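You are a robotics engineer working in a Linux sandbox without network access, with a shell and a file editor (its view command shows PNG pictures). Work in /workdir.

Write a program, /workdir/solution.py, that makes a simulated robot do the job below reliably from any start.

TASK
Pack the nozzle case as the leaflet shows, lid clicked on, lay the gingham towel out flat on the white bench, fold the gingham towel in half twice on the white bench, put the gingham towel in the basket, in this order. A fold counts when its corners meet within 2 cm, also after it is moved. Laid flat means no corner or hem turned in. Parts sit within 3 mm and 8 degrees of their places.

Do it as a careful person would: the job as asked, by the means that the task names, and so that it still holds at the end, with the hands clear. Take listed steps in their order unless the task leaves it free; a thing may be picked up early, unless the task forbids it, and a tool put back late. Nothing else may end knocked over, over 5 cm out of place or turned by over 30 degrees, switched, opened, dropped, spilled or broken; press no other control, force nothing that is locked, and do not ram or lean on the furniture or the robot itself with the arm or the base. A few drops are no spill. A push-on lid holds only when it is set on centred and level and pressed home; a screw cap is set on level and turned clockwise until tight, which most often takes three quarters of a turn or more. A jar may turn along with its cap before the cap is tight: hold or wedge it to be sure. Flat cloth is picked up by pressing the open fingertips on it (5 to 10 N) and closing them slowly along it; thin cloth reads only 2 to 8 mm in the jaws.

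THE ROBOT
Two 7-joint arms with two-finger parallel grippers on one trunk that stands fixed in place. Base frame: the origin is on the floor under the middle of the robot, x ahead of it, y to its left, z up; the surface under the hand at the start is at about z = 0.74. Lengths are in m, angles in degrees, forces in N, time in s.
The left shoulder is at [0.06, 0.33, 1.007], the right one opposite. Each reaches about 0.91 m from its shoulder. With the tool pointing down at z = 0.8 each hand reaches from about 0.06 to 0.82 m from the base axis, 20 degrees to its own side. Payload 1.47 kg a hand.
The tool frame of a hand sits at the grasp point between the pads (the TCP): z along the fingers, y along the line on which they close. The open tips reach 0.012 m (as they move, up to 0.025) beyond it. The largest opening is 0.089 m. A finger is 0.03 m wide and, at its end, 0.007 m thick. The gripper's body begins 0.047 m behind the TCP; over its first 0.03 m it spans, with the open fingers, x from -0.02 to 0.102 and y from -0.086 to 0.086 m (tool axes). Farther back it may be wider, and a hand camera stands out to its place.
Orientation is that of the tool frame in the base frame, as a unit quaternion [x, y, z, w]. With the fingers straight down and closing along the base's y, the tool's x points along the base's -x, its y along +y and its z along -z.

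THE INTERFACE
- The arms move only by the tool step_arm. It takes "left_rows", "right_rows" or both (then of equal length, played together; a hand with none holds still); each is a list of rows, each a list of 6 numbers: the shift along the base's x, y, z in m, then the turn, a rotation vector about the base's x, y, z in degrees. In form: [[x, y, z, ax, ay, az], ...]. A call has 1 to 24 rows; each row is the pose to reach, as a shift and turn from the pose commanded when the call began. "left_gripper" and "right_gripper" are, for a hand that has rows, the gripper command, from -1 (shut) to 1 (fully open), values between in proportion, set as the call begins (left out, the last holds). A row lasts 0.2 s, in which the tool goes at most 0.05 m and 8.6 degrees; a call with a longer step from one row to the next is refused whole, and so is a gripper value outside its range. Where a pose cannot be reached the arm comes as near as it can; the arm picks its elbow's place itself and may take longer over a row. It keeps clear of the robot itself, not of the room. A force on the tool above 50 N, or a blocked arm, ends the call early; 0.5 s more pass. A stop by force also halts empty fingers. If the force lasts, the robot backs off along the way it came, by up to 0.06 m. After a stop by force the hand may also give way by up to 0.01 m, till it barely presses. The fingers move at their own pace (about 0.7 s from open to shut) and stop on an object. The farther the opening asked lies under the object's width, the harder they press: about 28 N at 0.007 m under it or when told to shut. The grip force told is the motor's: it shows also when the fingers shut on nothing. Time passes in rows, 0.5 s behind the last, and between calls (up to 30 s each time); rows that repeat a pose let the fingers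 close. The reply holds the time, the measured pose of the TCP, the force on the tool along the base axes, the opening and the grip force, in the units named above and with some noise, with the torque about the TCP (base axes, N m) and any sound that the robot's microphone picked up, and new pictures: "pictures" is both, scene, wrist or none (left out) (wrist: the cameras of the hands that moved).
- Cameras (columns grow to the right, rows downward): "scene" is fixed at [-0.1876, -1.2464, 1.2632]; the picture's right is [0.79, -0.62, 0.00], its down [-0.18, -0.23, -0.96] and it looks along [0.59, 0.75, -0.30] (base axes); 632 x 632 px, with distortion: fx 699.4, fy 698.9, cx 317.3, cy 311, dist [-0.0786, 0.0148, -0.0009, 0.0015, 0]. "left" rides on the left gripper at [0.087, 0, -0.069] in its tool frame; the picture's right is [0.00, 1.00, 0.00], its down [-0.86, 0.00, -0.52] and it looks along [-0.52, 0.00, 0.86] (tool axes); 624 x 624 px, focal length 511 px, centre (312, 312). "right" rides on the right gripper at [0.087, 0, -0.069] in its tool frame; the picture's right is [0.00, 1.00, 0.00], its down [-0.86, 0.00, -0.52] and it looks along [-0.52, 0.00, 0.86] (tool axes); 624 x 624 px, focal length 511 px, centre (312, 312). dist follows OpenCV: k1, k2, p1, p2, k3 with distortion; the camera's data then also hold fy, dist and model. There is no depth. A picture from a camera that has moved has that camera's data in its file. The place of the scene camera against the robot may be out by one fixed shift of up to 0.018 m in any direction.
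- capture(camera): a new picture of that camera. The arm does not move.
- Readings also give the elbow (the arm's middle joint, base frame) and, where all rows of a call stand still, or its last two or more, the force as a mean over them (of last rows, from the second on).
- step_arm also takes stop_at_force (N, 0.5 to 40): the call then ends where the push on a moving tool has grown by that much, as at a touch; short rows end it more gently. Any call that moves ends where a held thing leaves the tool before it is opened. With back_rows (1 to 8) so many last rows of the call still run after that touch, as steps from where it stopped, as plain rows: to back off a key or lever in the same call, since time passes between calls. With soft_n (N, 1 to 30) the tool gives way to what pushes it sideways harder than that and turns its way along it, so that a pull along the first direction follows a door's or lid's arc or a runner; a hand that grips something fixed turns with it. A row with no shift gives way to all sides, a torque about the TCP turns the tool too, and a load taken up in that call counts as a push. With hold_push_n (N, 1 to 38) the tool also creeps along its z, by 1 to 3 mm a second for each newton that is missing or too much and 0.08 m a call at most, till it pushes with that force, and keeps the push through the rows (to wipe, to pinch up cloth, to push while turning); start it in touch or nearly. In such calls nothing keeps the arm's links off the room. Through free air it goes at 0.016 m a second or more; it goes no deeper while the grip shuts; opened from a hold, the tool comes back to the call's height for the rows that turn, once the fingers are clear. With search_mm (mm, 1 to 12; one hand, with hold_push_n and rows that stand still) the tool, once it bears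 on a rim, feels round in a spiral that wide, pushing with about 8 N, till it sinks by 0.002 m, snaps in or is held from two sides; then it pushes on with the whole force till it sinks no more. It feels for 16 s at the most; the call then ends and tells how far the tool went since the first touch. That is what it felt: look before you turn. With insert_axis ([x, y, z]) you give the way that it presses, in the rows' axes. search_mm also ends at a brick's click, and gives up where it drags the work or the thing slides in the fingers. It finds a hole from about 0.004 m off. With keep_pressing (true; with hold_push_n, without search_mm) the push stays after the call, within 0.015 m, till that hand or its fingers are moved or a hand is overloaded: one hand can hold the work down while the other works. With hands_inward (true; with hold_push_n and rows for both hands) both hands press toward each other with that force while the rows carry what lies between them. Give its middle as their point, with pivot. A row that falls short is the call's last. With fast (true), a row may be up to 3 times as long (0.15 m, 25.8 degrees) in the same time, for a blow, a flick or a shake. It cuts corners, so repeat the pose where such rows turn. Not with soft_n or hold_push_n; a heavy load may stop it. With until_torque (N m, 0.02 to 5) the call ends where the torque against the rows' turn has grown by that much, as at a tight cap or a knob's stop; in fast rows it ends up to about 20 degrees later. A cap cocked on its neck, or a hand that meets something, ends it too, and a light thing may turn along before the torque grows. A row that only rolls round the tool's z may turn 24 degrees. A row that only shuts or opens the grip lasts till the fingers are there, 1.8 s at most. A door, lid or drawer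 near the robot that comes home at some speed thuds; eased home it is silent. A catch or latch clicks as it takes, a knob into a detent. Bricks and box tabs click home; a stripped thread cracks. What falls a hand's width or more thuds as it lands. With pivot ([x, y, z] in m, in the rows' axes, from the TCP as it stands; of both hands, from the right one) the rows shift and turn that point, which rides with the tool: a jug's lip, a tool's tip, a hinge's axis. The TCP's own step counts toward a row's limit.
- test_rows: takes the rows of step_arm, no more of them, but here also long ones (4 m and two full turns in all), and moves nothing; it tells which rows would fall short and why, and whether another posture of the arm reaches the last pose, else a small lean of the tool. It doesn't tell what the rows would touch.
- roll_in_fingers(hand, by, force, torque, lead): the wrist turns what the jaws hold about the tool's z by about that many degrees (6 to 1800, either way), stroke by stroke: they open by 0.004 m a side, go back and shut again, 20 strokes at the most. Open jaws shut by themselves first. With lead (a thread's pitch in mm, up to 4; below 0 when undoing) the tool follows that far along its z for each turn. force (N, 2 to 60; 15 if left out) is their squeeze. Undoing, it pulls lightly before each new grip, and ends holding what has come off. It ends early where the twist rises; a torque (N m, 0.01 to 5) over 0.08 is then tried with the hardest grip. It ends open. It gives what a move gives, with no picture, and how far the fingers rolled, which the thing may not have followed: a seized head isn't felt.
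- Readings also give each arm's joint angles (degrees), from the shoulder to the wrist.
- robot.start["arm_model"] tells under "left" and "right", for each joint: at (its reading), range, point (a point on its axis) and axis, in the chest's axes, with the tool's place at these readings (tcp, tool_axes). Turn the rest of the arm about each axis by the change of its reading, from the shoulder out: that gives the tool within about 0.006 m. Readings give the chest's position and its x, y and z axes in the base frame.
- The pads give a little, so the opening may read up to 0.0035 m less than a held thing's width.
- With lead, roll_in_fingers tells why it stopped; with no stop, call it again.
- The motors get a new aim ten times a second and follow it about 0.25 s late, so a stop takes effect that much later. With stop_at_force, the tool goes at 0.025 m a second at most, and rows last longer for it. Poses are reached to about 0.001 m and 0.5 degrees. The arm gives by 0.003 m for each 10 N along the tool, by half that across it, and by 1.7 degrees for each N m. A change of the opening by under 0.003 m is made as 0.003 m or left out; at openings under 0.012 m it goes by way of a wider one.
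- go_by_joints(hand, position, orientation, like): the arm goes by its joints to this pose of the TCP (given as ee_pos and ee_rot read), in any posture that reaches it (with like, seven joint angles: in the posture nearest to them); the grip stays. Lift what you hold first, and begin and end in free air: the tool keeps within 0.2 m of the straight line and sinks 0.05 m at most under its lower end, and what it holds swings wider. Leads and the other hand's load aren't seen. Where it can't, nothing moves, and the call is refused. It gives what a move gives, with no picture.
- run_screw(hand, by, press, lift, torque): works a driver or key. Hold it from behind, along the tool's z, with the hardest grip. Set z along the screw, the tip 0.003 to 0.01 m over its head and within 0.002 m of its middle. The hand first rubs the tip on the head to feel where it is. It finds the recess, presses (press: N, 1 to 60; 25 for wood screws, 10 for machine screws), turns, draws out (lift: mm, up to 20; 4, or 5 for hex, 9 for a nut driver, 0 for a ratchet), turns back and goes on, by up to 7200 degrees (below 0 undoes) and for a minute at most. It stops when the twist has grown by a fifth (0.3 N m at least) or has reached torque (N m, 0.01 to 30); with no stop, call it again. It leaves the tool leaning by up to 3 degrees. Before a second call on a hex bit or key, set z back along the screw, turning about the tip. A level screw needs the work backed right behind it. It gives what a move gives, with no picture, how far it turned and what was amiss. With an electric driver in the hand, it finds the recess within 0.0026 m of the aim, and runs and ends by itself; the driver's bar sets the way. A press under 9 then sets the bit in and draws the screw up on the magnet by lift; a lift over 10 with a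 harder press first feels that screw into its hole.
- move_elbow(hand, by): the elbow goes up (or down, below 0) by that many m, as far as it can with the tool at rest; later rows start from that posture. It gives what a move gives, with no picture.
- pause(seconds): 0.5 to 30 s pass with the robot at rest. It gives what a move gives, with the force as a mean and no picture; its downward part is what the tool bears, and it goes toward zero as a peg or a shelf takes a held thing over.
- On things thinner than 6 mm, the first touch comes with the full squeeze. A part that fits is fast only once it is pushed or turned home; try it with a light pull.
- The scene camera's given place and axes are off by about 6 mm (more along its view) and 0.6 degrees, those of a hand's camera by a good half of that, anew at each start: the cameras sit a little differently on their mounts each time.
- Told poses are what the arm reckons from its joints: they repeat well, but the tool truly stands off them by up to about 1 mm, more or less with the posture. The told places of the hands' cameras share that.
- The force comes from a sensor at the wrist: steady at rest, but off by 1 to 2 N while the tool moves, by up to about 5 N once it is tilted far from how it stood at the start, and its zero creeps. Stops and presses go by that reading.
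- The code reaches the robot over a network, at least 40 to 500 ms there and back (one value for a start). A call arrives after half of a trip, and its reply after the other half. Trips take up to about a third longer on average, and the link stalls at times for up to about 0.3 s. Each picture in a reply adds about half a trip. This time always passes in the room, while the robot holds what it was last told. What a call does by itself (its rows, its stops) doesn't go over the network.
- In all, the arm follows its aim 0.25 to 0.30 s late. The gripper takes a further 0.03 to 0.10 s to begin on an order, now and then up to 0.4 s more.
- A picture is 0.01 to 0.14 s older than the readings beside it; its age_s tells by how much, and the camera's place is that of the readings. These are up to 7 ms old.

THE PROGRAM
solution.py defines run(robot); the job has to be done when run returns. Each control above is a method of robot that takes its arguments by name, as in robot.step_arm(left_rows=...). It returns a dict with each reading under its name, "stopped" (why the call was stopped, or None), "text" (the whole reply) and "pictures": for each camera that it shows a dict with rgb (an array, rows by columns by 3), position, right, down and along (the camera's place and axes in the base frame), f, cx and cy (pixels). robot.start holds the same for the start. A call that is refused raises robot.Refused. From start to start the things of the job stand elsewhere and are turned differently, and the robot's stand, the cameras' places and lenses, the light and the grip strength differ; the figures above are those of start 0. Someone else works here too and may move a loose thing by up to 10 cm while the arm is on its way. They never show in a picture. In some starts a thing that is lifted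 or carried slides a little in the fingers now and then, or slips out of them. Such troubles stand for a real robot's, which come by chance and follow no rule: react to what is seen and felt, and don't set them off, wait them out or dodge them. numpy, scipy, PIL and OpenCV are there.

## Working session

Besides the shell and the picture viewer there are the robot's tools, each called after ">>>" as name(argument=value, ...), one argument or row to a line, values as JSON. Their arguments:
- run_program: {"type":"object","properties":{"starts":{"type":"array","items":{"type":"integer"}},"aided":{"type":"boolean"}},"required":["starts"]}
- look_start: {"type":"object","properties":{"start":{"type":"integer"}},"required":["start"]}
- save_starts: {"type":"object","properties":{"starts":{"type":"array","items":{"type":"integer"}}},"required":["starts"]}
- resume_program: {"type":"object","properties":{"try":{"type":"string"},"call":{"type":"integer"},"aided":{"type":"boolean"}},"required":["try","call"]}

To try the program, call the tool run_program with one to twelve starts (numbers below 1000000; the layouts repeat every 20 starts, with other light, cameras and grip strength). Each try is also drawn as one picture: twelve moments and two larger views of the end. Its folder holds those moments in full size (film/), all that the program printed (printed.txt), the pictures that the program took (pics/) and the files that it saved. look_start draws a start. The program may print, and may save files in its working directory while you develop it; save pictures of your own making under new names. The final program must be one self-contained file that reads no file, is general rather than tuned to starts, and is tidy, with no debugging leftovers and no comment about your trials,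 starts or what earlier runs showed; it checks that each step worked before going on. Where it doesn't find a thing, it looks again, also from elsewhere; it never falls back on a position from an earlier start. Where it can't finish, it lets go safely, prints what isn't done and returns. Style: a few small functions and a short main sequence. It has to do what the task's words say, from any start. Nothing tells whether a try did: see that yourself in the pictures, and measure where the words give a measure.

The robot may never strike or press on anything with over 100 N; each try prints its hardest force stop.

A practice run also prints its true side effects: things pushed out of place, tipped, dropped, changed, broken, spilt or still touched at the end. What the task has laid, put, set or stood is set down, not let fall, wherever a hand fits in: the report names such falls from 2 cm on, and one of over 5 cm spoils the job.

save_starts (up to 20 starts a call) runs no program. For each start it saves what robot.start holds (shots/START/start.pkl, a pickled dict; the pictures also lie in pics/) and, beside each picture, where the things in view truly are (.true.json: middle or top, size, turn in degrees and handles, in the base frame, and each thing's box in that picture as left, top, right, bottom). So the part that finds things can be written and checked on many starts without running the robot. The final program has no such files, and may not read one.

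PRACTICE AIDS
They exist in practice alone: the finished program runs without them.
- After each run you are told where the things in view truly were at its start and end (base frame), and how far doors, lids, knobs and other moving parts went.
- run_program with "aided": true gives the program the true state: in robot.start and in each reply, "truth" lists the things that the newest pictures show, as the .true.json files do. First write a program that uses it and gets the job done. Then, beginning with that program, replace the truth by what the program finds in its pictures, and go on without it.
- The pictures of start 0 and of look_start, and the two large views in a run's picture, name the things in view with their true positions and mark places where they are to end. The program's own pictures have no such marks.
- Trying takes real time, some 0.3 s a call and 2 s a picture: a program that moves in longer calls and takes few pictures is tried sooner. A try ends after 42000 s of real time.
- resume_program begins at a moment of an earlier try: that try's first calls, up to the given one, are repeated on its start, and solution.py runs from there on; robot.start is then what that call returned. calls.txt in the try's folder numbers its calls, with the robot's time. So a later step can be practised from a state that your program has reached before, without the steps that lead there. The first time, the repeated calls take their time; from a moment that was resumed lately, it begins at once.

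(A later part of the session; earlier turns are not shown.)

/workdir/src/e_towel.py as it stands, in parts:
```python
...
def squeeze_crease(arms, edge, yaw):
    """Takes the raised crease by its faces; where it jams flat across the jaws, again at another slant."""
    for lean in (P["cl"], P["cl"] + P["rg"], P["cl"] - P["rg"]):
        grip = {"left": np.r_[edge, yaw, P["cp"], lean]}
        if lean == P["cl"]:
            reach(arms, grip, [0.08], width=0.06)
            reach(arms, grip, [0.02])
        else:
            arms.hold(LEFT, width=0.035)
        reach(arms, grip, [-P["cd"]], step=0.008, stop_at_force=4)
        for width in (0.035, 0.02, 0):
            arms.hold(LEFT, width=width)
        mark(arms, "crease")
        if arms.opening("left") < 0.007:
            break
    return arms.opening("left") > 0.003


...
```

```bash
cd /workdir && cat src/d_see.py && cat m_p4.py flipdev.py sum4.py m_f3.py f3var.py q3.py build.py
```

```text
# ---------------------------------------------------------------- seeing the bench, the towel and the basket

TOWEL = np.array([0.473, 0.312])
BASKET, RIM = np.array([0.231, 0.306]), 0.785
Bench = namedtuple("Bench", "front middle half")


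def disc(mm):
    return cv2.getStructuringElement(cv2.MORPH_ELLIPSE, (2 * mm + 1, 2 * mm + 1))


class Plan:
    """A view redrawn from straight above, one pixel a millimetre, with x down the rows."""

    def __init__(self, view, centre=None, half=(300, 330), z=BENCH + 0.002):
        self.origin = (view.position[:2] + [0.04, 0] if centre is None else centre) - np.array(half) / 1000
        points = at_height(self.origin + np.mgrid[:2 * half[0] + 1, :2 * half[1] + 1].transpose(1, 2, 0) / 1000, z)
        white = np.median(view.rgb[view.grey > np.percentile(view.grey, 85)], 0)
        pixels = np.float32(view.project(points))
        rgb = cv2.remap(view.rgb / white, pixels, None, cv2.INTER_LINEAR, borderValue=(0.7,) * 3)
        red, green, blue = np.log(cv2.GaussianBlur(rgb, (0, 0), 1) + 0.06).transpose(2, 0, 1)
        self.grey, self.brown = (red + green + blue) / 3, green - blue
        self.pink = np.minimum(red - green, (red + 2 * blue) / 3 - green + 0.03)

    def towel(self):
        red = cv2.dilate(cv2.erode(np.uint8(self.pink > 0.26), disc(1)), disc(22))
        return cv2.morphologyEx(red * (self.pink > 0.075), cv2.MORPH_CLOSE, disc(14))

    def outline(self, mask):
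        """The outline of the largest patch of a mask, in the base frame; None if there is none to speak of."""
        outlines = cv2.findContours(np.uint8(mask), cv2.RETR_EXTERNAL, cv2.CHAIN_APPROX_NONE)[0]
        outlines = [outline for outline in outlines if cv2.contourArea(outline) > 0.01 * mask.size]
        return self.origin + max(outlines, key=cv2.contourArea)[:, 0, ::-1] / 1000 if outlines else None


def free_bench(view):
    """The bench's front edge, and the middle and half the width of the free space around the towel, or None."""
    plan = Plan(view)
    towel = plan.towel()
    if plan.outline(towel) is None:
        return None
    middle = int(np.nonzero(towel)[1].mean())
    profile = np.median(np.exp(plan.grey[:, max(middle - 120, 0):middle + 120]), 1)
    front = np.argmax(profile[6:350] - profile[:344]) + 3
    grey = cv2.GaussianBlur(plan.grey, (0, 0), 1)
    edges = (np.abs(2 * grey - np.roll(grey, 4, 1) - np.roll(grey, -4, 1)) > 0.12) > cv2.dilate(towel, disc(25))
    taken = np.r_[0, np.flatnonzero(edges[front + 40:front + 340].sum(0) > 8), len(grey.T)]
    right, left = plan.origin[1] + np.array([taken[taken <= middle].max(), taken[taken > middle].min()]) / 1000
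    return Bench(plan.origin[0] + front / 1000, (left + right) / 2, (left - right) / 2)


def find_basket(view):
    """The middle of the basket and the heading of its length; None unless all of it is seen."""
    plan = Plan(view, z=RIM)
    outline = plan.outline(cv2.morphologyEx(np.uint8(plan.brown > 0.2), cv2.MORPH_OPEN, disc(2)))
    if outline is not None:
        centre, size, angle = cv2.minAreaRect(np.float32(outline))
        if np.all(np.abs(np.sort(size) - BASKET) < 0.015):
            return np.r_[centre, wrap(angle + 90 * (size[0] < size[1]), period=180)]


Shape = namedtuple("Shape", "outline corners sides blunt area")


def towel_shape(view, z=BENCH + 0.002):
    """The towel's corners (near left, near right, far right, far left), the sides after them and how blunt they are."""
    plan = Plan(view, z=z)
    outline = plan.outline(plan.towel())
    if outline is None:
        return None
    outwards = wrap(cv2.minAreaRect(np.float32(outline))[2], period=90) + np.array([135, 225, 315, 45])
    corners = outline[np.argmax(outline @ unit(outwards).T, 0)]
    blunt = []
    for corner, outward in zip(corners, outwards):
        around = outline[np.linalg.norm(outline - corner, axis=1) < 0.06] - corner
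        blunt.append((around @ unit(outward + np.array([-45, 45])).T).max(0).sum() / np.sqrt(2))
    sides = np.linalg.norm(np.roll(corners, -1, 0) - corners, axis=1)
    return Shape(outline, corners, sides, np.array(blunt), cv2.contourArea(np.float32(outline)) / TOWEL.prod())


def lies_in(shape, basket):
    if shape is None or shape.area < 0.2:
        return False
    return np.all(np.abs((shape.outline - basket[:2]) @ unit(basket[2] + np.array([90, 0])).T) < BASKET / 2 + 0.004)


def middle_line(shape):
    """The near and far ends of the line half way between the towel's left and right sides."""
    near, far = shape.corners[:2].mean(0), shape.corners[2:].mean(0)
    axes, length = unit(heading(far - near) + np.array([0, 90])), np.linalg.norm(far - near)
    local = (shape.outline - near) @ axes.T
    local = local[np.abs(local[:, 0] / length - 0.5) < 0.4]
    line = np.mean([np.polyfit(*local[local[:, 1] * side > 0].T, 1) for side in (-1, 1)], 0)
    return [near + np.array([along, np.polyval(line, along)]) @ axes for along in (0, length)]


def corner_shift(close, corner, outward, z=BENCH + 0.002, within=0.025):
    """How far a corner of the towel lies off its expected place in a close view; None if it is not there."""
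    plan = Plan(close, corner, (int(1000 * within) + 35,) * 2, z)
    outline = plan.outline(plan.towel())
    if outline is not None:
        astray = np.maximum(np.linalg.norm(outline - corner, axis=1) - within - 0.005, 0)
        out = (outline - corner) @ unit(outward) - astray / 2
        shift = outline[out > out.max() - 0.0015].mean(0) - corner
        return shift if np.linalg.norm(shift) < within else None


def weave_shift(close, far, spot):
    """How far the checks at a spot of a far view lie off it in a close view; None unless the two agree."""
    fit = cv2.matchTemplate(Plan(close, spot, (41, 41)).pink, Plan(far, spot, (30, 30)).pink, cv2.TM_CCOEFF_NORMED)
    return (np.array(np.unravel_index(fit.argmax(), fit.shape)) - 11) / 1000 if fit.max() > 0.55 else None


def red_stripe(view, start, turn, z, period):
    """Where the first red stripe lies to the right of a line through start, as a share of the pattern's period."""
    out = np.arange(0.002, 0.05, 0.0005)
    points = start + out[:, None, None] * unit(turn - 90) + np.linspace(-0.015, 0.015, 31)[:, None] * unit(turn)
    red = view.sample(np.log(view.rgb[..., 0] + 10) - np.log(view.rgb[..., 1] + 10), at_height(points, z)).mean(1)

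    def score(tries):
        return np.corrcoef(red, np.cos(2 * np.pi * (out / tries[:, :1] - tries[:, 1:])))[0, 1:]
    return search(score, np.array([period, 0]), np.array([0.2 * period, 0.5]), steps=15, rounds=3)[0][1]


def stripe_at_crest(view, tips, turn):
    """The same for the crest of the loop that a half turned over makes, left of the fingertips; None if not seen."""
    plan, axes = Plan(view, tips + 0.07 * unit(turn + 90), (70, 110), BENCH + 0.025), unit(turn + np.array([0, 90]))
    outline = plan.outline(plan.towel())
    along, left = np.zeros((2, 0)) if outline is None else axes @ (outline - tips).T
    crest = (left > 0.05) & (np.abs(along + 0.005) < 0.015)
    if crest.sum() > 20:
        slope, offset = np.polyfit(along[crest] + 0.005, left[crest], 1)
        return red_stripe(view, tips + [-0.005, offset] @ axes, turn + np.degrees(slope), BENCH + 0.025, 0.038)


exec(open('/workdir/m_cl.py').read())
exec(open('/workdir/flipdev.py').read())
OUT[0]=lambda *a: log('TELL',*a)
_stow=stow
def stow(arms,bench):
    _stow(arms,bench); tell(arms,'basket')
LIMIT=640
def truth(arms,tag):
    r=arms.robot.capture(camera='scene'); name,q=save(arms,'scene',r['pictures']['scene'],tag); q['truth']=r.get('truth'); pickle.dump(q,open(name+'.pkl','wb'))
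    T=[t for t in r.get('truth') or [] if t['name']=='gingham towel']
    return (np.array(T[0]['own_corners'])*1000,T[0]['top_z']*1000-740) if T else (np.zeros((4,3)),0)
OUT=[print]
def tell(arms,tag):
    C,top=truth(arms,tag); R=(C-C.mean(0)).round().astype(int)
    OUT[0](tag,'%.0f/%.0f'%tuple(max(np.linalg.norm((a-b)[:k]) for a in C for b in C) for k in (2,3)),'y',*R[:,1],'x',*R[:,0],'z',*(C[:,2]-740).round().astype(int),'t%.0f'%top,'o',*['%.1f'%(arms.opening(h)*1000) for h in BOTH])
WN=[0]
def snap(arms,tag,hand='left'):
    WN[0]+=1; p=arms.robot.capture(camera=hand)['pictures'][hand]; q=dict(p); cv2.imwrite('w%02d_%s.png'%(WN[0],tag),q.pop('rgb')[...,::-1]); q['tcp']=arms.at(hand); q['mount']=arms.mount[hand]; pickle.dump(q,open('w%02d_%s.pk'%(WN[0],tag),'wb'))
ARMS=[None]; INFLIP=[0]
_cs=corner_shift
def corner_shift(close,corner,outward,*z):
    r=_cs(close,corner,outward,*z)
    if INFLIP[0]:
        C,_=truth(ARMS[0],'x'); seen=(corner+(0 if r is None else r))*1000; near=C[np.argsort(np.linalg.norm(C[:,:2]-seen,axis=1))[:2],:2]
        WN[0]+=1; cv2.imwrite('w%02d_see.png'%WN[0],close.rgb[...,::-1].astype("uint8")); pickle.dump((close.__dict__|{'rgb':close.rgb.astype('uint8'),'grey':None},corner,outward,z),open('w%02d_see.pk'%WN[0],'wb'))
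        SEEN.append('(%s|%s)'%('None' if r is None else '%.0f,%.0f'%tuple(r*1000),'%.0f,%.0f'%tuple(seen-near.mean(0)) if np.linalg.norm(seen-near.mean(0))<60 else ''))
    return r
SEEN=[]
_ts=take_side
def take_side(arms,shape):
    r=_ts(arms,shape); snap(arms,'shut'); C,_=truth(arms,'shut'); C=C[np.argsort(np.linalg.norm(C[:,:2]-r*1000,axis=1))[:2]]
    OUT[0]('shut',*['%.0f,%.0f,%.0f'%tuple(c-np.r_[r*1000,740]) for c in C[np.argsort(-C[:,2])]],'o',*['%.1f'%(arms.opening(h)*1000) for h in BOTH]); return r
_fa=fold_again
def fold_again(arms,bench,view,shape):
    ARMS[0]=arms; INFLIP[0]=1; SEEN.clear(); tell(arms,'once')
    _hold=arms.hold
    def hold(hands,*a,**k):
        if k.get('width')==.018: snap(arms,'placed'); snap(arms,'placedX','right')
        return _hold(hands,*a,**k)
    arms.hold=hold
    try: _fa(arms,bench,view,shape)
    finally: INFLIP[0]=0; del arms.hold; OUT[0]('seen',*SEEN); OUT[0]('pull',*PULL); del PULL[1:]
    tell(arms,'laid')
FILM=[0]
_carry0=carry
def carry(arms,grip,stops,**o):
    if not FILM[0]: return _carry0(arms,grip,stops,**o)
    snap(arms,'c')
    for s in stops:
        mid=np.mean(list(grip.values()),0)[:3]
        if len(stops)==4 and s is not stops[-1]: grip=_carry0(arms,grip,[(*(mid+s[:3])/2,0)],**o); truth(arms,'carry'); snap(arms,'c')
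        grip=_carry0(arms,grip,[s],**o); truth(arms,'carry')
    return grip
def pulled(arms,stripe,ahead):
    C,top=truth(arms,'pull'); snap(arms,'pull'); p=arms.at('left'); tip=(p[:3]+rotation(p).apply([0,0,FINGER]))*1000; b=C[np.argsort(C[:,2])[:2]].mean(0)
    PULL.append('%s@%.0f/%.0f'%('None' if ahead is None else '%.2f'%ahead,tip[1],b[1])); PULL[0]='s%.2f'%stripe
PULL=['']
def mark(arms,tag,hand='left',*a):
    if tag=='pull': return pulled(arms,*a)
    if tag=='square':
        C=truth(arms,'sq')[0][:,:2]; return OUT[0]('square %.0f>%.0f(%.0f)'%(a[0]*1000,a[1]*1000,np.diff(np.linalg.norm(C[:2]-C[2:],axis=1))[0]))
    if tag in ('tip','crease','handed'): tell(arms,tag) if tag=='crease' else truth(arms,tag); snap(arms,tag,hand)
def mark0(arms,tag,hand='left'): tell(arms,tag) if tag not in ('down',) else truth(arms,tag); snap(arms,tag,hand)
_rel=release
def release(arms,grip,*a):
    if arms.at('left')[1]>.3 and len(grip)==1: OUT[0]('end o %.1f'%(arms.opening('left')*1000)); snap(arms,'end')
    _rel(arms,grip,*a)
import sys,glob,re
# sum4.py RUN [starts]: one compact story per try
for d in sorted(glob.glob(f'runs/{sys.argv[1]}_*')):
    if len(sys.argv)>2 and d[-2:] not in sys.argv[2:]: continue
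    out=[]
    for l in open(d+'/log.txt'):
        l=l.strip(); w=l.split()
        if l.startswith('STATE') and (w[1].startswith(('spread','start')) or w[1] in('flat',) or 'miss' in w[1]): out.append(w[1].replace('spread','')+':'+w[-1][1:4 if w[-1][0]=='0' else 3] if w[-1][0]=='0' else w[1].replace('spread','')+':1')
        elif l.startswith('TELL'):
            if w[1]=='once': out.append('\n   once y%s x%s z%s'%(','.join(w[4:8]),','.join(w[9:13]),','.join(w[14:18])))
            elif w[1] in('laid','basket'): out.append('%s %s y%s x%s z%s'%(w[1].upper(),w[2],','.join(w[4:8]),','.join(w[9:13]),','.join(w[14:18])))
            elif w[1]=='shut': out.append('Y'+w[-2]+' X'+w[-1])
            elif w[1]=='crease': out.append('cr'+w[-2]+'/'+w[-1])
            elif w[1]=='pull': out.append('pull['+' '.join(x.split('@')[0].replace('0.','.')+'@%d'%eval(x.split('@')[1].replace('/','-')) for x in w[3:])+']')
            elif w[1]=='square': out.append('sq'+w[2])
            elif w[1]=='end': out.append('end'+w[-1])
        elif l.startswith(('SETBACK','TIMEOUT')): out.append('!'+re.sub(r"Setback|[()']|SETBACK ",'',l)[:48])
        elif l.startswith('STEP') and w[1] in('put_down',): out.append('[pd]')
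    print(d[-4:],*out)
import json
exec(open('/workdir/flipdev.py').read())
exec(open('/workdir/f3var.py').read())
def run(robot):
    Q=json.load(open('/workdir/queue.json')); v=Q.pop(0); json.dump(Q,open('/workdir/queue.json','w')); print(v)
    arms=Arms(robot); arms.yaw={'left':180,'right':180}
    if os.path.exists(f'/workdir/shots/{START}/start.pkl'):
        class R: start=pickle.load(open(f'/workdir/shots/{START}/start.pkl','rb'))
        arms.mount={h:(m[0],1) for h,m in Arms(R).mount.items()}
    bench=Bench(*v.get('bench',(.3,.05,.255)))
    arms.elbow_limit=bench.middle+bench.half+BASKET[0]-.06
    try: experiment(arms,bench,v)
    except (Setback,KeyError) as e: print('SETBACK',e)
def sh(arms,tag):
    C,_=truth(arms,tag); L,R=arms.at('left')[:3]*1000,arms.at('right')[:3]*1000; w=(L-R)[:2]/np.linalg.norm((L-R)[:2]); n=np.array([w[1],-w[0]])
    a=(C[:,:2]-(L+R)[:2]/2)@w; b=(C[:,:2]-(L+R)[:2]/2)@n; top=[0,3] if b[[0,3]].mean()>b[[1,2]].mean() else [1,2]; top=TOP[0]; bot=[i for i in range(4) if i not in top]
    print(tag,'s %.1f (%.0f %.0f)'%(a[top].mean()-a[bot].mean(),a[top].mean(),a[bot].mean()),'n',*b.round().astype(int),'z',*(C[:,2]-740).round().astype(int),'gap %.0f'%np.linalg.norm(L-R))
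TOP=[None]
def fold1(arms,bench,view,shape,v):
    too_far = strain("right", pose(shape.corners[2:].mean(0) - 0.02 * AHEAD, CLOTH + FINGER)) > 0
    side, length = v.get('side',1 if too_far else -1), TOWEL[0] / 2 - 0.02; TOP[0]=[1,2] if side>0 else [0,3]
    yaws = {hand: 180 - 90 * (OUTER[hand] + side) for hand in BOTH[::side]}
    grip, turn = over_middle(arms, view, shape, yaws, v.get('ins',(0.024, 0.024)))
    pinch(arms, grip, (0.031, 0.018, 0), 8); sh(arms,'pinch')
    check_hold(arms, grip, (0.001, 0.001))
    room, top = bench.half - TOWEL[1] / 2 - 0.02, BENCH + length + 0.035
    end = np.clip([0.36, 0.04], [bench.front + 0.07, bench.middle - room], [bench.front + 0.1, bench.middle - 0.015])
    sw=v.get('sw',20)
    grip = carry(arms, grip, [(*middle_of(grip), top, sw * side - turn)], step=0.035,rest=3); sh(arms,'lift')
    grip = carry(arms, grip, [(bench.front + 0.22, end[1], top, (90-sw) * side)], step=0.035,rest=3); sh(arms,'turned')
    grip=leaning(grip, 55, -end); way=-AHEAD; drag=.02; dy=v.get('dy',0)*ASIDE
    grip = carry(arms, grip, [(*end - (length + drag + .03) * way+dy, BENCH + length + 0.03, 0)], step=0.04, rest=3); sh(arms,'hang')
    grip=carry(arms, grip, [(*end - (length+drag-.02) * way, BENCH + length-.015, 0)], step=0.04); sh(arms,'foot')
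    grip=carry(arms, grip, [(*end - back * way, BENCH + up, 0) for back, up in [(0.04,.033),(0,.015)]], step=0.04); sh(arms,'laid')
    release(arms,grip, 0.02); tell(arms,'once')
def flat_shear(arms,tag):
    C,top=truth(arms,tag); z=C[:,2]-740; C=C[:,:2]; a=(C[0]-C[1]+C[3]-C[2])/2; b=(C[3]-C[0]+C[2]-C[1])/2
    print(tag,'shear %.1f'%(-(a@b)/np.linalg.norm(b)),'sides',np.linalg.norm(np.roll(C,-1,0)-C,axis=1).round(),'z',z,'t%.0f'%top)
def square0(arms,bench,shape,v):
    flat_shear(arms,'before')
    grip={'left':inside(bench,shape,FAR,.025,.03)['left'],'right':inside(bench,shape,NEAR,.025,.03)['right']}
    reach(arms,grip,[.08],width=0)
    touch_down(arms,grip); arms.hold(BOTH,rows=3,hold_push_n=v.get('push',5))
    arms.move({h:arms.at(h)+np.r_[OUTER[h]*v['sq']*unit(v.get('dir',57)),0,0,0,0] for h in BOTH},step=.004,hold_push_n=v.get('push',5),rest=1)
    print('F',arms.last['left_contact_force'],arms.last['right_contact_force']); flat_shear(arms,'pulled')
    arms.rise(BOTH,.08); flat_shear(arms,'after')
def tips(arms,hand):
    p=arms.at(hand); return np.r_[p[:3]+rotation(p).apply([0,0,FINGER]),p[3:]]
def experiment(arms,bench,v):
    P.update(v.get('P',{}))
    arms.yaw={h:float(wrap(arms.at(h)[3],180)) for h in BOTH}
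    if 'regrip' in v:
        arms.yaw['right']=405; t=tips(arms,'left'); edge=t[:3]-rotation(t).apply([0,0,.025]); raised=tips(arms,'right'); tell(arms,'U')
        for lean in v['regrip']:
            arms.hold(LEFT,width=.035); reach(arms,{'left':np.r_[edge,t[3],25,lean]},[-.025],step=.008,stop_at_force=4)
            for w in (.035,.02,0): arms.hold(LEFT,width=w)
            mark(arms,'crease')
            if arms.opening('left')<.007: break
        to_basket(arms,hand_over(arms,edge,raised,t[3]-180),np.array(v['basket'])); tell(arms,'basket'); return
    if 'xp' in v:
        shape=survey(arms,bench)[1]; near,far=shape.corners[[0,3]]; turn=heading(far-near); along,across,yaw,push,pin,W,RL=v['xp']
        grip={"right": pose(near + along * unit(turn) + across * unit(turn - 90), CLOTH, yaw + turn)}
        arms.move({"left": pose(far + 0.08 * ASIDE, 0.95), "right": pose(near - 0.12 * ASIDE, 0.92, yaw + turn)})
        hover(arms, grip, W[0], lambda _, view: corner_shift(view, near, turn + 135, BENCH + 0.008))
        out=unit(turn+yaw+90)
        g=leaning(grip, RL[0], out); touch_down(arms,g); arms.hold(g,rows=3,hold_push_n=push); snap(arms,'k','right')
        for i,w in enumerate(W[1:]):
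            t=tips(arms,'right'); t[:2]-=pin*(W[i]-w)/2*out; t=leaning({'right':t},RL[min(i+1,len(RL)-1)],out)['right']
            arms.play({'right':[by_tips('right',t)]*(1+(w==0))},hold_push_n=push,width=w)
            if len(W)<6 or i%2==len(W)%2: snap(arms,'k','right')
        o=arms.opening('right'); raise_side(arms,shape,grip,35,20); snap(arms,'k','right'); C,_=truth(arms,'raised'); C=C[np.argsort(-C[:,1])[:2]]; C=C[np.argsort(-C[:,2])]
        print('X %.1f -> %.1f'%(o*1000,arms.opening('right')*1000),'top-bottom',(C[0]-C[1]).round(),'bottom',(C[1,:2]-far*1000).round()); return
    if 'peel' in v:
        def st(tag):
            shape=survey(arms,bench)[1]; print(tag,(shape.sides*1000).round(),(shape.blunt*1000).round()); return shape
        _st=stretch
        def stretch2(arms,grip):
            snap(arms,'k','right'); o=arms.opening('right'); g=_st(arms,grip); print('gap',round(g['left'][1]-g['right'][1],3),o,arms.opening('right'),arms.opening('left')); snap(arms,'k','right'); return g
        globals()['stretch']=stretch2
        _p=pinch
        def pinch2(arms,*a): _p(arms,*a); snap(arms,'k','right')
        globals()['pinch']=pinch2
        shape=st('before')
        for i in range(v['peel']): spread(arms,bench,shape,NEAR,False); shape=st('after')
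        return
    if 'flap' in v:
        def st(tag):
            shape=survey(arms,bench)[1]; print(tag,(shape.sides*1000).round(),(shape.blunt*1000).round()); return shape
        shape=st('before')
        for op,*a in v['flap']:
            miss=TOWEL[0]-shape.sides[0]
            if op=='stroke':
                across,push,step=a; g=inside(bench,shape,NEAR,across,miss+.025); e=inside(bench,shape,NEAR,across,.012-miss)
                touch_down(arms,g,width=0); arms.hold(BOTH,rows=3,hold_push_n=push); snap(arms,'k','right')
                for k in range(3):
                    arms.move({h:arms.at(h)+np.r_[(e[h]-g[h])[:2]/3,0,0,0,0] for h in BOTH},step=step,hold_push_n=push); snap(arms,'k','right'); print(arms.last['right_contact_force'])
                arms.rise(BOTH,.08)
            if op=='pinch':
                across,along,pitch,W=a; g={'right':inside(bench,shape,NEAR,across,along)['right']}; g['right'][4]=pitch
                reach(arms,g,[.08],width=W[0]); pinch(arms,g,W[1:],4); print(arms.opening('right')); snap(arms,'k','right')
                p=g['right']; arms.move({'right':[by_tips('right',p+[0,-y*miss,z*miss,0,0,0]) for y,z in ((.2,.55),(.8,.9),(1.4,.7))]},step=.01); snap(arms,'k','right')
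                p=p+[0,-1.8*miss,.005,0,0,0]; reach(arms,{'right':p},[0],step=.01); snap(arms,'k','right'); release(arms,{'right':p}); snap(arms,'k','right')
            shape=st(op)
        return
    if 'smooth' in v:
        _os=open_side
        def os2(arms,bench,shape,side,hand): print('open',side,hand,(shape.sides*1000).round(),(shape.corners[:,1]*1000).round()); _os(arms,bench,shape,side,hand)
        globals()['open_side']=os2
        shape=smooth(arms,bench,v['smooth']); print((shape.sides*1000).round(),(shape.blunt*1000).round(),(shape.corners[:,1]*1000).round()); return
    if 'probe' in v:
        arms.yaw['right']=360
        for dx,dy,lx,px in v['probe']:
            G={h:tips(arms,h) for h in BOTH}; G={h:np.r_[p[:2]+[dx,dy],BENCH+.017,p[3:]] for h,p in G.items()}; G['right'][4:]=px,lx; G['right'][1]-=.018
            call={}
            for h in BOTH:
                p,here=by_tips(h,G[h]),arms.at(h); call[h+'_rows']=[np.r_[p[:3]-here[:3],(rotation(p)*rotation(here).inv()).as_rotvec(degrees=True)].tolist()]
            print(dx,dy,lx,px,G['right'][:2],arms.robot.test_rows(**call)['text'][:330])
        return
    if v.get('sq'): knead_corner(arms,square(arms,bench,survey(arms,bench)[1]), 3, 0.024, (0.044, 0.034, 0.024, 0.044), BENCH + 0.012); flat_shear(arms,'flat')
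    if v.get('only')==1: return fold1(arms,bench,*survey(arms,bench),v)
    if v.get('only')==2:
        try: fold_again(arms,bench,*survey(arms,bench))
        except Setback as e: print('SETBACK',e,arms.at('left'),arms.at('right'),[l for l in arms.last['text'].split('\n') if 'joint' in l or 'short' in l or 'reach' in l]); return
    else: fold_twice(arms,bench)
    if v.get('stow',1): stow(arms,bench); tell(arms,'basket')
import json,sys
Q=json.load(open('/workdir/queue.json'))
json.dump(Q+[eval('dict('+a+')') for a in sys.argv[1:]],open('/workdir/queue.json','w'))
import sys,glob
# usage: build.py [dev_main.py]  -> solution.py
src=''.join(open(f).read() for f in sorted(glob.glob('/workdir/src/[a-y]_*.py')))
if len(sys.argv)>1:
    src+=(open('/workdir/src/z_main.py').read() if glob.glob('/workdir/src/z_main.py') else '')+'\n'+open('/workdir/devhook.py').read()+'\n'+open(sys.argv[1]).read()
else: src+=open('/workdir/src/z_main.py').read()
open('/workdir/solution.py','w').write(src); compile(src,'solution.py','exec'); print(len(src.split('\n')),'lines')
```

```bash
cd /workdir; cat m_log.py
```

```text
trace('free_bench','find_basket','weave_shift','corner_shift','touch_down')
TAG=['start']; STAGE=['']
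_survey=survey
def survey(arms,bench):
    view,s=_survey(arms,bench)
    log('STATE',TAG[0],np.round(s.sides*1000).astype(int).tolist(),np.round(s.blunt*1000).astype(int).tolist(),'%.3f'%s.area); return view,s
def after(name,tag=None,state=None):
    f=globals()[name]
    def g(arms,*a,**k):
        if state: TAG[0]=state(*a)
        try: r=f(arms,*a,**k)
        except Setback as e: log('MISS',name,e); TAG[0]+='miss'; raise
        if name=='stretch': log('GAP %.0f'%((r['left'][1]-r['right'][1])*1000))
        if tag and STAGE[0]: scene(arms,tag+STAGE[0])
        return r
    globals()[name]=g
after('pinch','pinched'); after('lay','laid'); after('stretch'); after('take_crease','pinched')
after('spread',state=lambda b,s,side,flip:f'spread{"nf"[int(flip)]}{side}'); after('iron',state=lambda *a:'wiped'); after('knead_corner',state=lambda s,i,inset,*a:'flat' if inset<.03 else 'tease%d'%i)
after('fold_once',state=lambda *a:'fold1'); after('fold_again',state=lambda *a:'fold2'); after('centre'); after('square',state=lambda *a:'squared')
_carry=carry
def carry(arms,grip,stops,**o):
    r=_carry(arms,grip,stops,**o)
    if STAGE[0] and (o.get('rest') or STAGE[0]=='3'): scene(arms,'hang'+STAGE[0])
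    return r

def stage(name,tag):
    f=globals()[name]
    def g(arms,*a,**k):
        STAGE[0]=tag; log('STEP',name,arms.last['time_s'])
        try: return f(arms,*a,**k)
        except Exception as e: log('SETBACK',name,repr(e)[:150]); raise
    globals()[name]=g
for n,t in (('pack_nozzles',''),('close_lid',''),('flatten',''),('fold_once','1'),('fold_again','2'),('stow','3'),('stand_down',''),('put_down','')): stage(n,t)
trace('find_box','pick_nozzle','held_foot','set_nozzle','empty_pegs','pick_lid','press_lid','align_lid')
_to_basket=to_basket
def to_basket(arms,*a):
    log('   w0.000 hold_push  o%.1f'%(arms.opening('left')*1000)); log('SCENE x_pinched3'); _to_basket(arms,*a)
_lies_in=lies_in
def lies_in(s,b):
    r=_lies_in(s,b)
    if r: log('STATE basket',np.round(s.sides*1000).astype(int).tolist())
    return r
```

```bash
cd /workdir && python3 sum4.py 112 && python3 sum4.py 097
```

```text
1800 start:.21 f1:.93 n1:.99 sq-4>27(21) flat:.96 
   once y153,161,-155,-159 x6,3,-3,-5 z3,4,4,13 Y2.9 X7.2 pull[.36@25] LAID 9/13 y0,4,0,-3 x0,3,0,-2 z14,16,4,14 cr3.5/3.2 end4.1 BASKET 9/10 y-4,4,2,-4 x-2,3,0,-2 z15,16,9,13
1805 start:.21 f1:.96 n1:1 sq-2>27(18) flat:.97 
   once y155,161,-157,-158 x5,2,-5,-1 z4,4,1,8 Y3.5 X6.7 pull[.36@25] LAID 11/13 y-2,4,2,-3 x2,6,-6,-2 z6,7,1,4 cr3.5/3.5 end4.1 BASKET 12/13 y-4,6,0,-4 x2,5,-4,-2 z9,11,6,8
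1806 start:.21 f1:.80 n1:.89 n-1:.91 n1:.91 f1:.81 n1:.92 f1:.99 !flatten the towel does not lie flat n1:.98 !TIMEOUT
1808 start:.21 f1:.83 n1:.98 sq3>16(9) flat:.99 
   once y156,159,-156,-159 x3,1,-3,0 z4,4,4,11 Y2.7 X5.9 pull[.33@22] LAID 10/10 y-5,-3,5,2 x-2,2,0,2 z4,6,3,5 cr3.1/3.5 end3.5 BASKET 27/28 y-14,-7,13,8 x-3,0,2,0 z6,8,8,8
1809 start:.21 f1:.83 n1:.94 sq-4>26(20) flat:.96 
   once y154,160,-156,-158 x5,2,-4,-3 z3,2,2,6 Y3.7 X6.4 pull[-.07@27] LAID 10/20 y2,5,-2,-5 x-1,2,-1,0 z18,19,1,9 cr3.7/2.3 end3.9 BASKET 8/9 y-3,4,2,-3 x0,2,-2,0 z12,13,6,10
1811 start:.21 f1:.86 n1:.99 sq-1>16(3) flat:.97 
   once y156,156,-155,-157 x2,-2,-1,1 z8,1,7,12 Y3.6 X6.8 pull[.06@22] LAID 17/22 y-4,11,-3,-5 x-1,-3,1,2 z12,21,5,11 cr11.2/2.9 cr3.6/2.9 end3.6 BASKET 21/25 y-5,14,-4,-5 x1,-6,3,3 z17,25,10,16
1812 start:.21 f1:.88 n1:.90 n-1:.93 n1:.93 f1:.93 n1:.91 !TIMEOUT
1813 start:.21 f1:.86 [pd] n1missmiss:.90 [pd] n1missmiss:.90 n1:.90 f1:.82 n1:.90 [pd] wipedmiss:.91 f1:.77 !flatten the towel does not lie flat n1:.82 [pd] wipedmiss:.82 !TIMEOUT
1814 start:.21 f1:.89 n1:.99 sq4>9(6) flat:.99 
   once y156,158,-156,-158 x2,3,-5,1 z6,1,4,8 Y2.7 X6.6 pull[-.08@25] LAID 10/22 y-3,7,-1,-3 x-1,0,-3,3 z12,23,3,11 cr3.9/2.0 end3.9 BASKET 11/17 y-4,7,0,-2 x-1,-2,1,1 z15,24,9,15
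1816 start:.21 f1:.98 n1:1 n-1:.99 sq-9>18(20) flat:.96 
   once y154,161,-155,-161 x6,1,-3,-3 z7,9,3,6 Y4.2 X6.8 pull[.43@27] LAID 7/8 y2,1,0,-4 x2,0,-2,-2 z7,9,1,6 cr3.0/4.2 fold2miss:.16 !stow the towel does not lie folded on the bench  fold2miss:.16 !stow the towel does not lie folded on the bench 
1817 start:.21 f1:.95 n1:1 sq-2>18(11) flat:.98 
   once y154,158,-153,-158 x4,-1,-2,0 z12,12,5,9 Y2.7 X5.9 pull[.15@24] LAID 5/6 y-2,2,2,-2 x-1,0,-1,2 z10,10,6,9 cr3.5/1.9 end3.5 BASKET 7/7 y-4,3,2,-2 x0,-2,0,2 z13,14,10,13
1818 start:.21 f1:.85 n1:1 sq-2>22(16) flat:.97 
   once y155,159,-157,-157 x5,3,-6,-3 z3,3,4,11 Y2.7 X7.1 pull[.07@29] LAID 12/15 y-2,7,-3,-3 x0,3,-3,0 z11,14,4,8 cr4.0/2.1 end4.0 BASKET 9/9 y-3,6,-1,-1 x0,2,-2,0 z14,15,10,12
1700 start:.21 f1:.88 n1:.99 flat:.96 
   once y155,161,-156,-160 x1,2,-2,0 z4,4,2,4 Y3.6 X4.8 pull[.08@28] LAID 9/11 y-2,5,0,-3 x-2,4,-2,0 z9,9,1,7 cr3.6/2.8 end4.0 BASKET 13/13 y-3,6,1,-4 x-3,6,-2,-2 z12,13,7,11
1701 start:.21 [pd] f1miss:.21 f1:.91 n1:.99 flat:.98 
   once y155,158,-157,-156 x4,2,-6,-2 z10,10,7,10 Y2.8 X5.2 pull[.36@27] LAID 9/10 y-5,-4,4,4 x0,1,-1,1 z9,10,6,9 cr3.2/3.2 end3.6 BASKET 16/16 y-9,-3,7,6 x0,3,-1,-3 z7,9,7,8
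1702 start:.21 f1:.89 n1:.98 flat:.97 
   once y152,158,-148,-162 x6,-1,-2,-2 z8,9,1,10 Y3.5 X7.3 pull[-.07@23] LAID 10/14 y-2,3,4,-6 x0,1,-1,1 z12,12,1,11 cr3.5/2.4 end4.1 BASKET 8/10 y0,4,0,-4 x2,-1,-3,1 z14,15,6,13
1703 start:.21 f1:.89 n1:.98 flat:1 
   once y155,159,-157,-158 x3,2,-3,-3 z2,1,3,9 Y2.9 X6.7 pull[-.00@30] LAID 10/14 y-2,6,0,-2 x-4,2,0,0 z13,13,1,10 fold2miss:.25 cr10.1/2.4 end10.1 BASKET 20/22 y-6,14,-3,-4 x-2,0,0,2 z19,20,6,17
1704 start:.21 f1:.91 n1:.99 flat:1 
   once y157,159,-158,-158 x3,1,-3,-1 z2,1,4,12 Y3.1 X6.4 pull[-.07@28] LAID 14/16 y-4,9,-2,-3 x-4,2,0,1 z12,13,2,12 cr3.6/2.0 end3.9 BASKET 13/13 y-5,8,0,-3 x-2,1,-1,1 z14,16,6,13
1706 start:.21 f1:.90 n1:.99 flat:.99 
   once y154,158,-156,-158 x5,8,-9,-4 z4,3,4,6 Y2.8 X6.9 pull[-.04@28] LAID 11/11 y-4,4,1,-2 x-4,3,-1,2 z10,11,5,11 cr3.6/2.0 end3.6 BASKET 8/9 y-4,4,3,-2 x-2,0,2,2 z14,14,10,14
1707 start:.21 f1:.85 n1:.99 flat:1 
   once y154,160,-155,-160 x3,-1,-2,-1 z4,4,6,10 Y2.8 X7.1 pull[-.02@27] LAID 9/10 y-2,5,1,-4 x0,2,-2,0 z7,10,3,6 cr2.8/2.8 fold2miss:.24 cr3.7/3.7 end3.7 BASKET 9/10 y-3,5,0,-3 x1,3,-3,-1 z12,15,8,10
1710 start:.21 f1:.98 n1:.99 flat:.98 
   once y154,161,-156,-158 x4,0,-2,-2 z2,1,2,8 Y2.8 X6.8 pull[-.07@30] LAID 14/19 y-1,7,-2,-5 x-2,6,-2,-2 z15,16,1,9 cr4.0/2.8 end4.4 BASKET 16/16 y-4,9,-1,-4 x-2,6,-2,-2 z14,14,6,12
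1712 start:.21 f1:.88 n1:.99 flat:1 
   once y-158,-157,158,158 x-1,1,2,-1 z5,8,13,1 !fold_again missed a layer of the towel pull[] [pd] fold2miss:.50 
   once y-161,-156,160,156 x0,2,-4,2 z4,8,11,1 !fold_again missed a layer of the towel pull[] [pd] fold2miss:.50 
   once y-160,-156,160,157 x0,2,-2,0 z4,8,12,1 Y2.9 X3.6 pull[.01@26] LAID 11/25 y-4,1,-2,5 x-2,0,-2,4 z2,5,6,24 cr3.2/2.2 end4.0 !TIMEOUT
1713 start:.21 f1:.88 n1:.99 flat:.98 
   once y155,157,-152,-160 x5,3,-2,-5 z3,2,1,13 Y3.6 X6.7 !fold_again a pose was out of reach pull[] [pd] fold2miss:.39 fold2miss:.39 f1:.43 f1:.57 f1:.45 !TIMEOUT
1714 start:.21 f1:.91 n1:.99 flat:1 
   once y-158,-156,159,156 x-2,0,2,0 z1,5,13,1 !fold_again missed a layer of the towel pull[] [pd] fold2miss:.51 
   once y-163,-154,163,153 x-3,1,-4,5 z1,5,11,1 Y2.4 X3.7 pull[-.35@19 -.31@16 -.30@13 -.25@8 -.14@4] LAID 51/51 y-1,19,-29,12 x-2,6,-10,6 z1,3,6,8 cr3.1/2.0 !TIMEOUT
1718 start:.21 f1:.98 n1:.99 flat:.97 
   once y154,160,-154,-160 x4,-1,-2,-2 z9,10,2,9 Y3.5 X6.8 pull[.32@28] LAID 8/8 y-4,4,1,-2 x-1,0,0,1 z5,6,1,4 cr3.5/4.8 end4.0 BASKET 8/8 y-4,4,2,-2 x1,1,-1,0 z10,11,6,8
```

```bash
cd /workdir && sed -i 's/return arms.opening("left") > 0.003$/return arms.opening("left") > 0.002/' src/e_towel.py && grep -n 'return arms.opening' src/e_towel.py && cat t_tv.py && cat runs/118_start1813/printed.txt && ls runs/118_start1813/pics | tail -20; cat runs/117_start1812/printed.txt
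```

```text
513:    return arms.opening("left") > 0.002
import sys,glob,cv2,numpy as np
from t_pk import top
# t_tv.py size half cols RUN:idx,idx ... (idx into the overview pictures)
size,half,c=map(int,sys.argv[1:4]); ims=[]
for a in sys.argv[4:]:
    d,I=a.split(':'); F=sorted(glob.glob(f'runs/{d}*/[0-9]*_left_overview.png'))
    for i in I.split(','): ims.append(top(F[int(i)],(half,half),size))
ims+=[ims[0]*0]*(-len(ims)%c)
cv2.imwrite('v/a.png',np.vstack([np.hstack(ims[i:i+c]) for i in range(0,len(ims),c)]))
{'bench': [0.194, -0.014, 0.261], 'smooth': [1]}
open 1 right [428. 311. 425. 313.] [ 170. -258. -265.  160.]
open 1 left [433. 313. 423. 313.] [ 165. -268. -266.  157.]
[443. 318. 421. 314.] [3. 2. 3. 3.] [ 168. -275. -264.  157.]
079_left.json
079_left.png
095_left.json
095_left.png
111_left.json
111_left.png
126_left.json
126_left.png
{'bench': [0.347, 0.007, 0.256], 'smooth': [1, -1]}
open 1 right [442. 315. 442. 317.] [ 225. -217. -224.  218.]
[475. 313. 478. 319.] [3. 2. 4. 2.] [ 259. -213. -251.  223.]
```

```bash
cd /workdir && python3 -c "
import cv2,numpy as np
ims=[cv2.imread(f'runs/118_start1813/pics/{n}_left.png')[120:520,30:624] for n in ('079','095','111','126')]
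cv2.imwrite('v/a.png',np.vstack([np.hstack(ims[:2]),np.hstack(ims[2:])]))"
```

```text
(no output)
```

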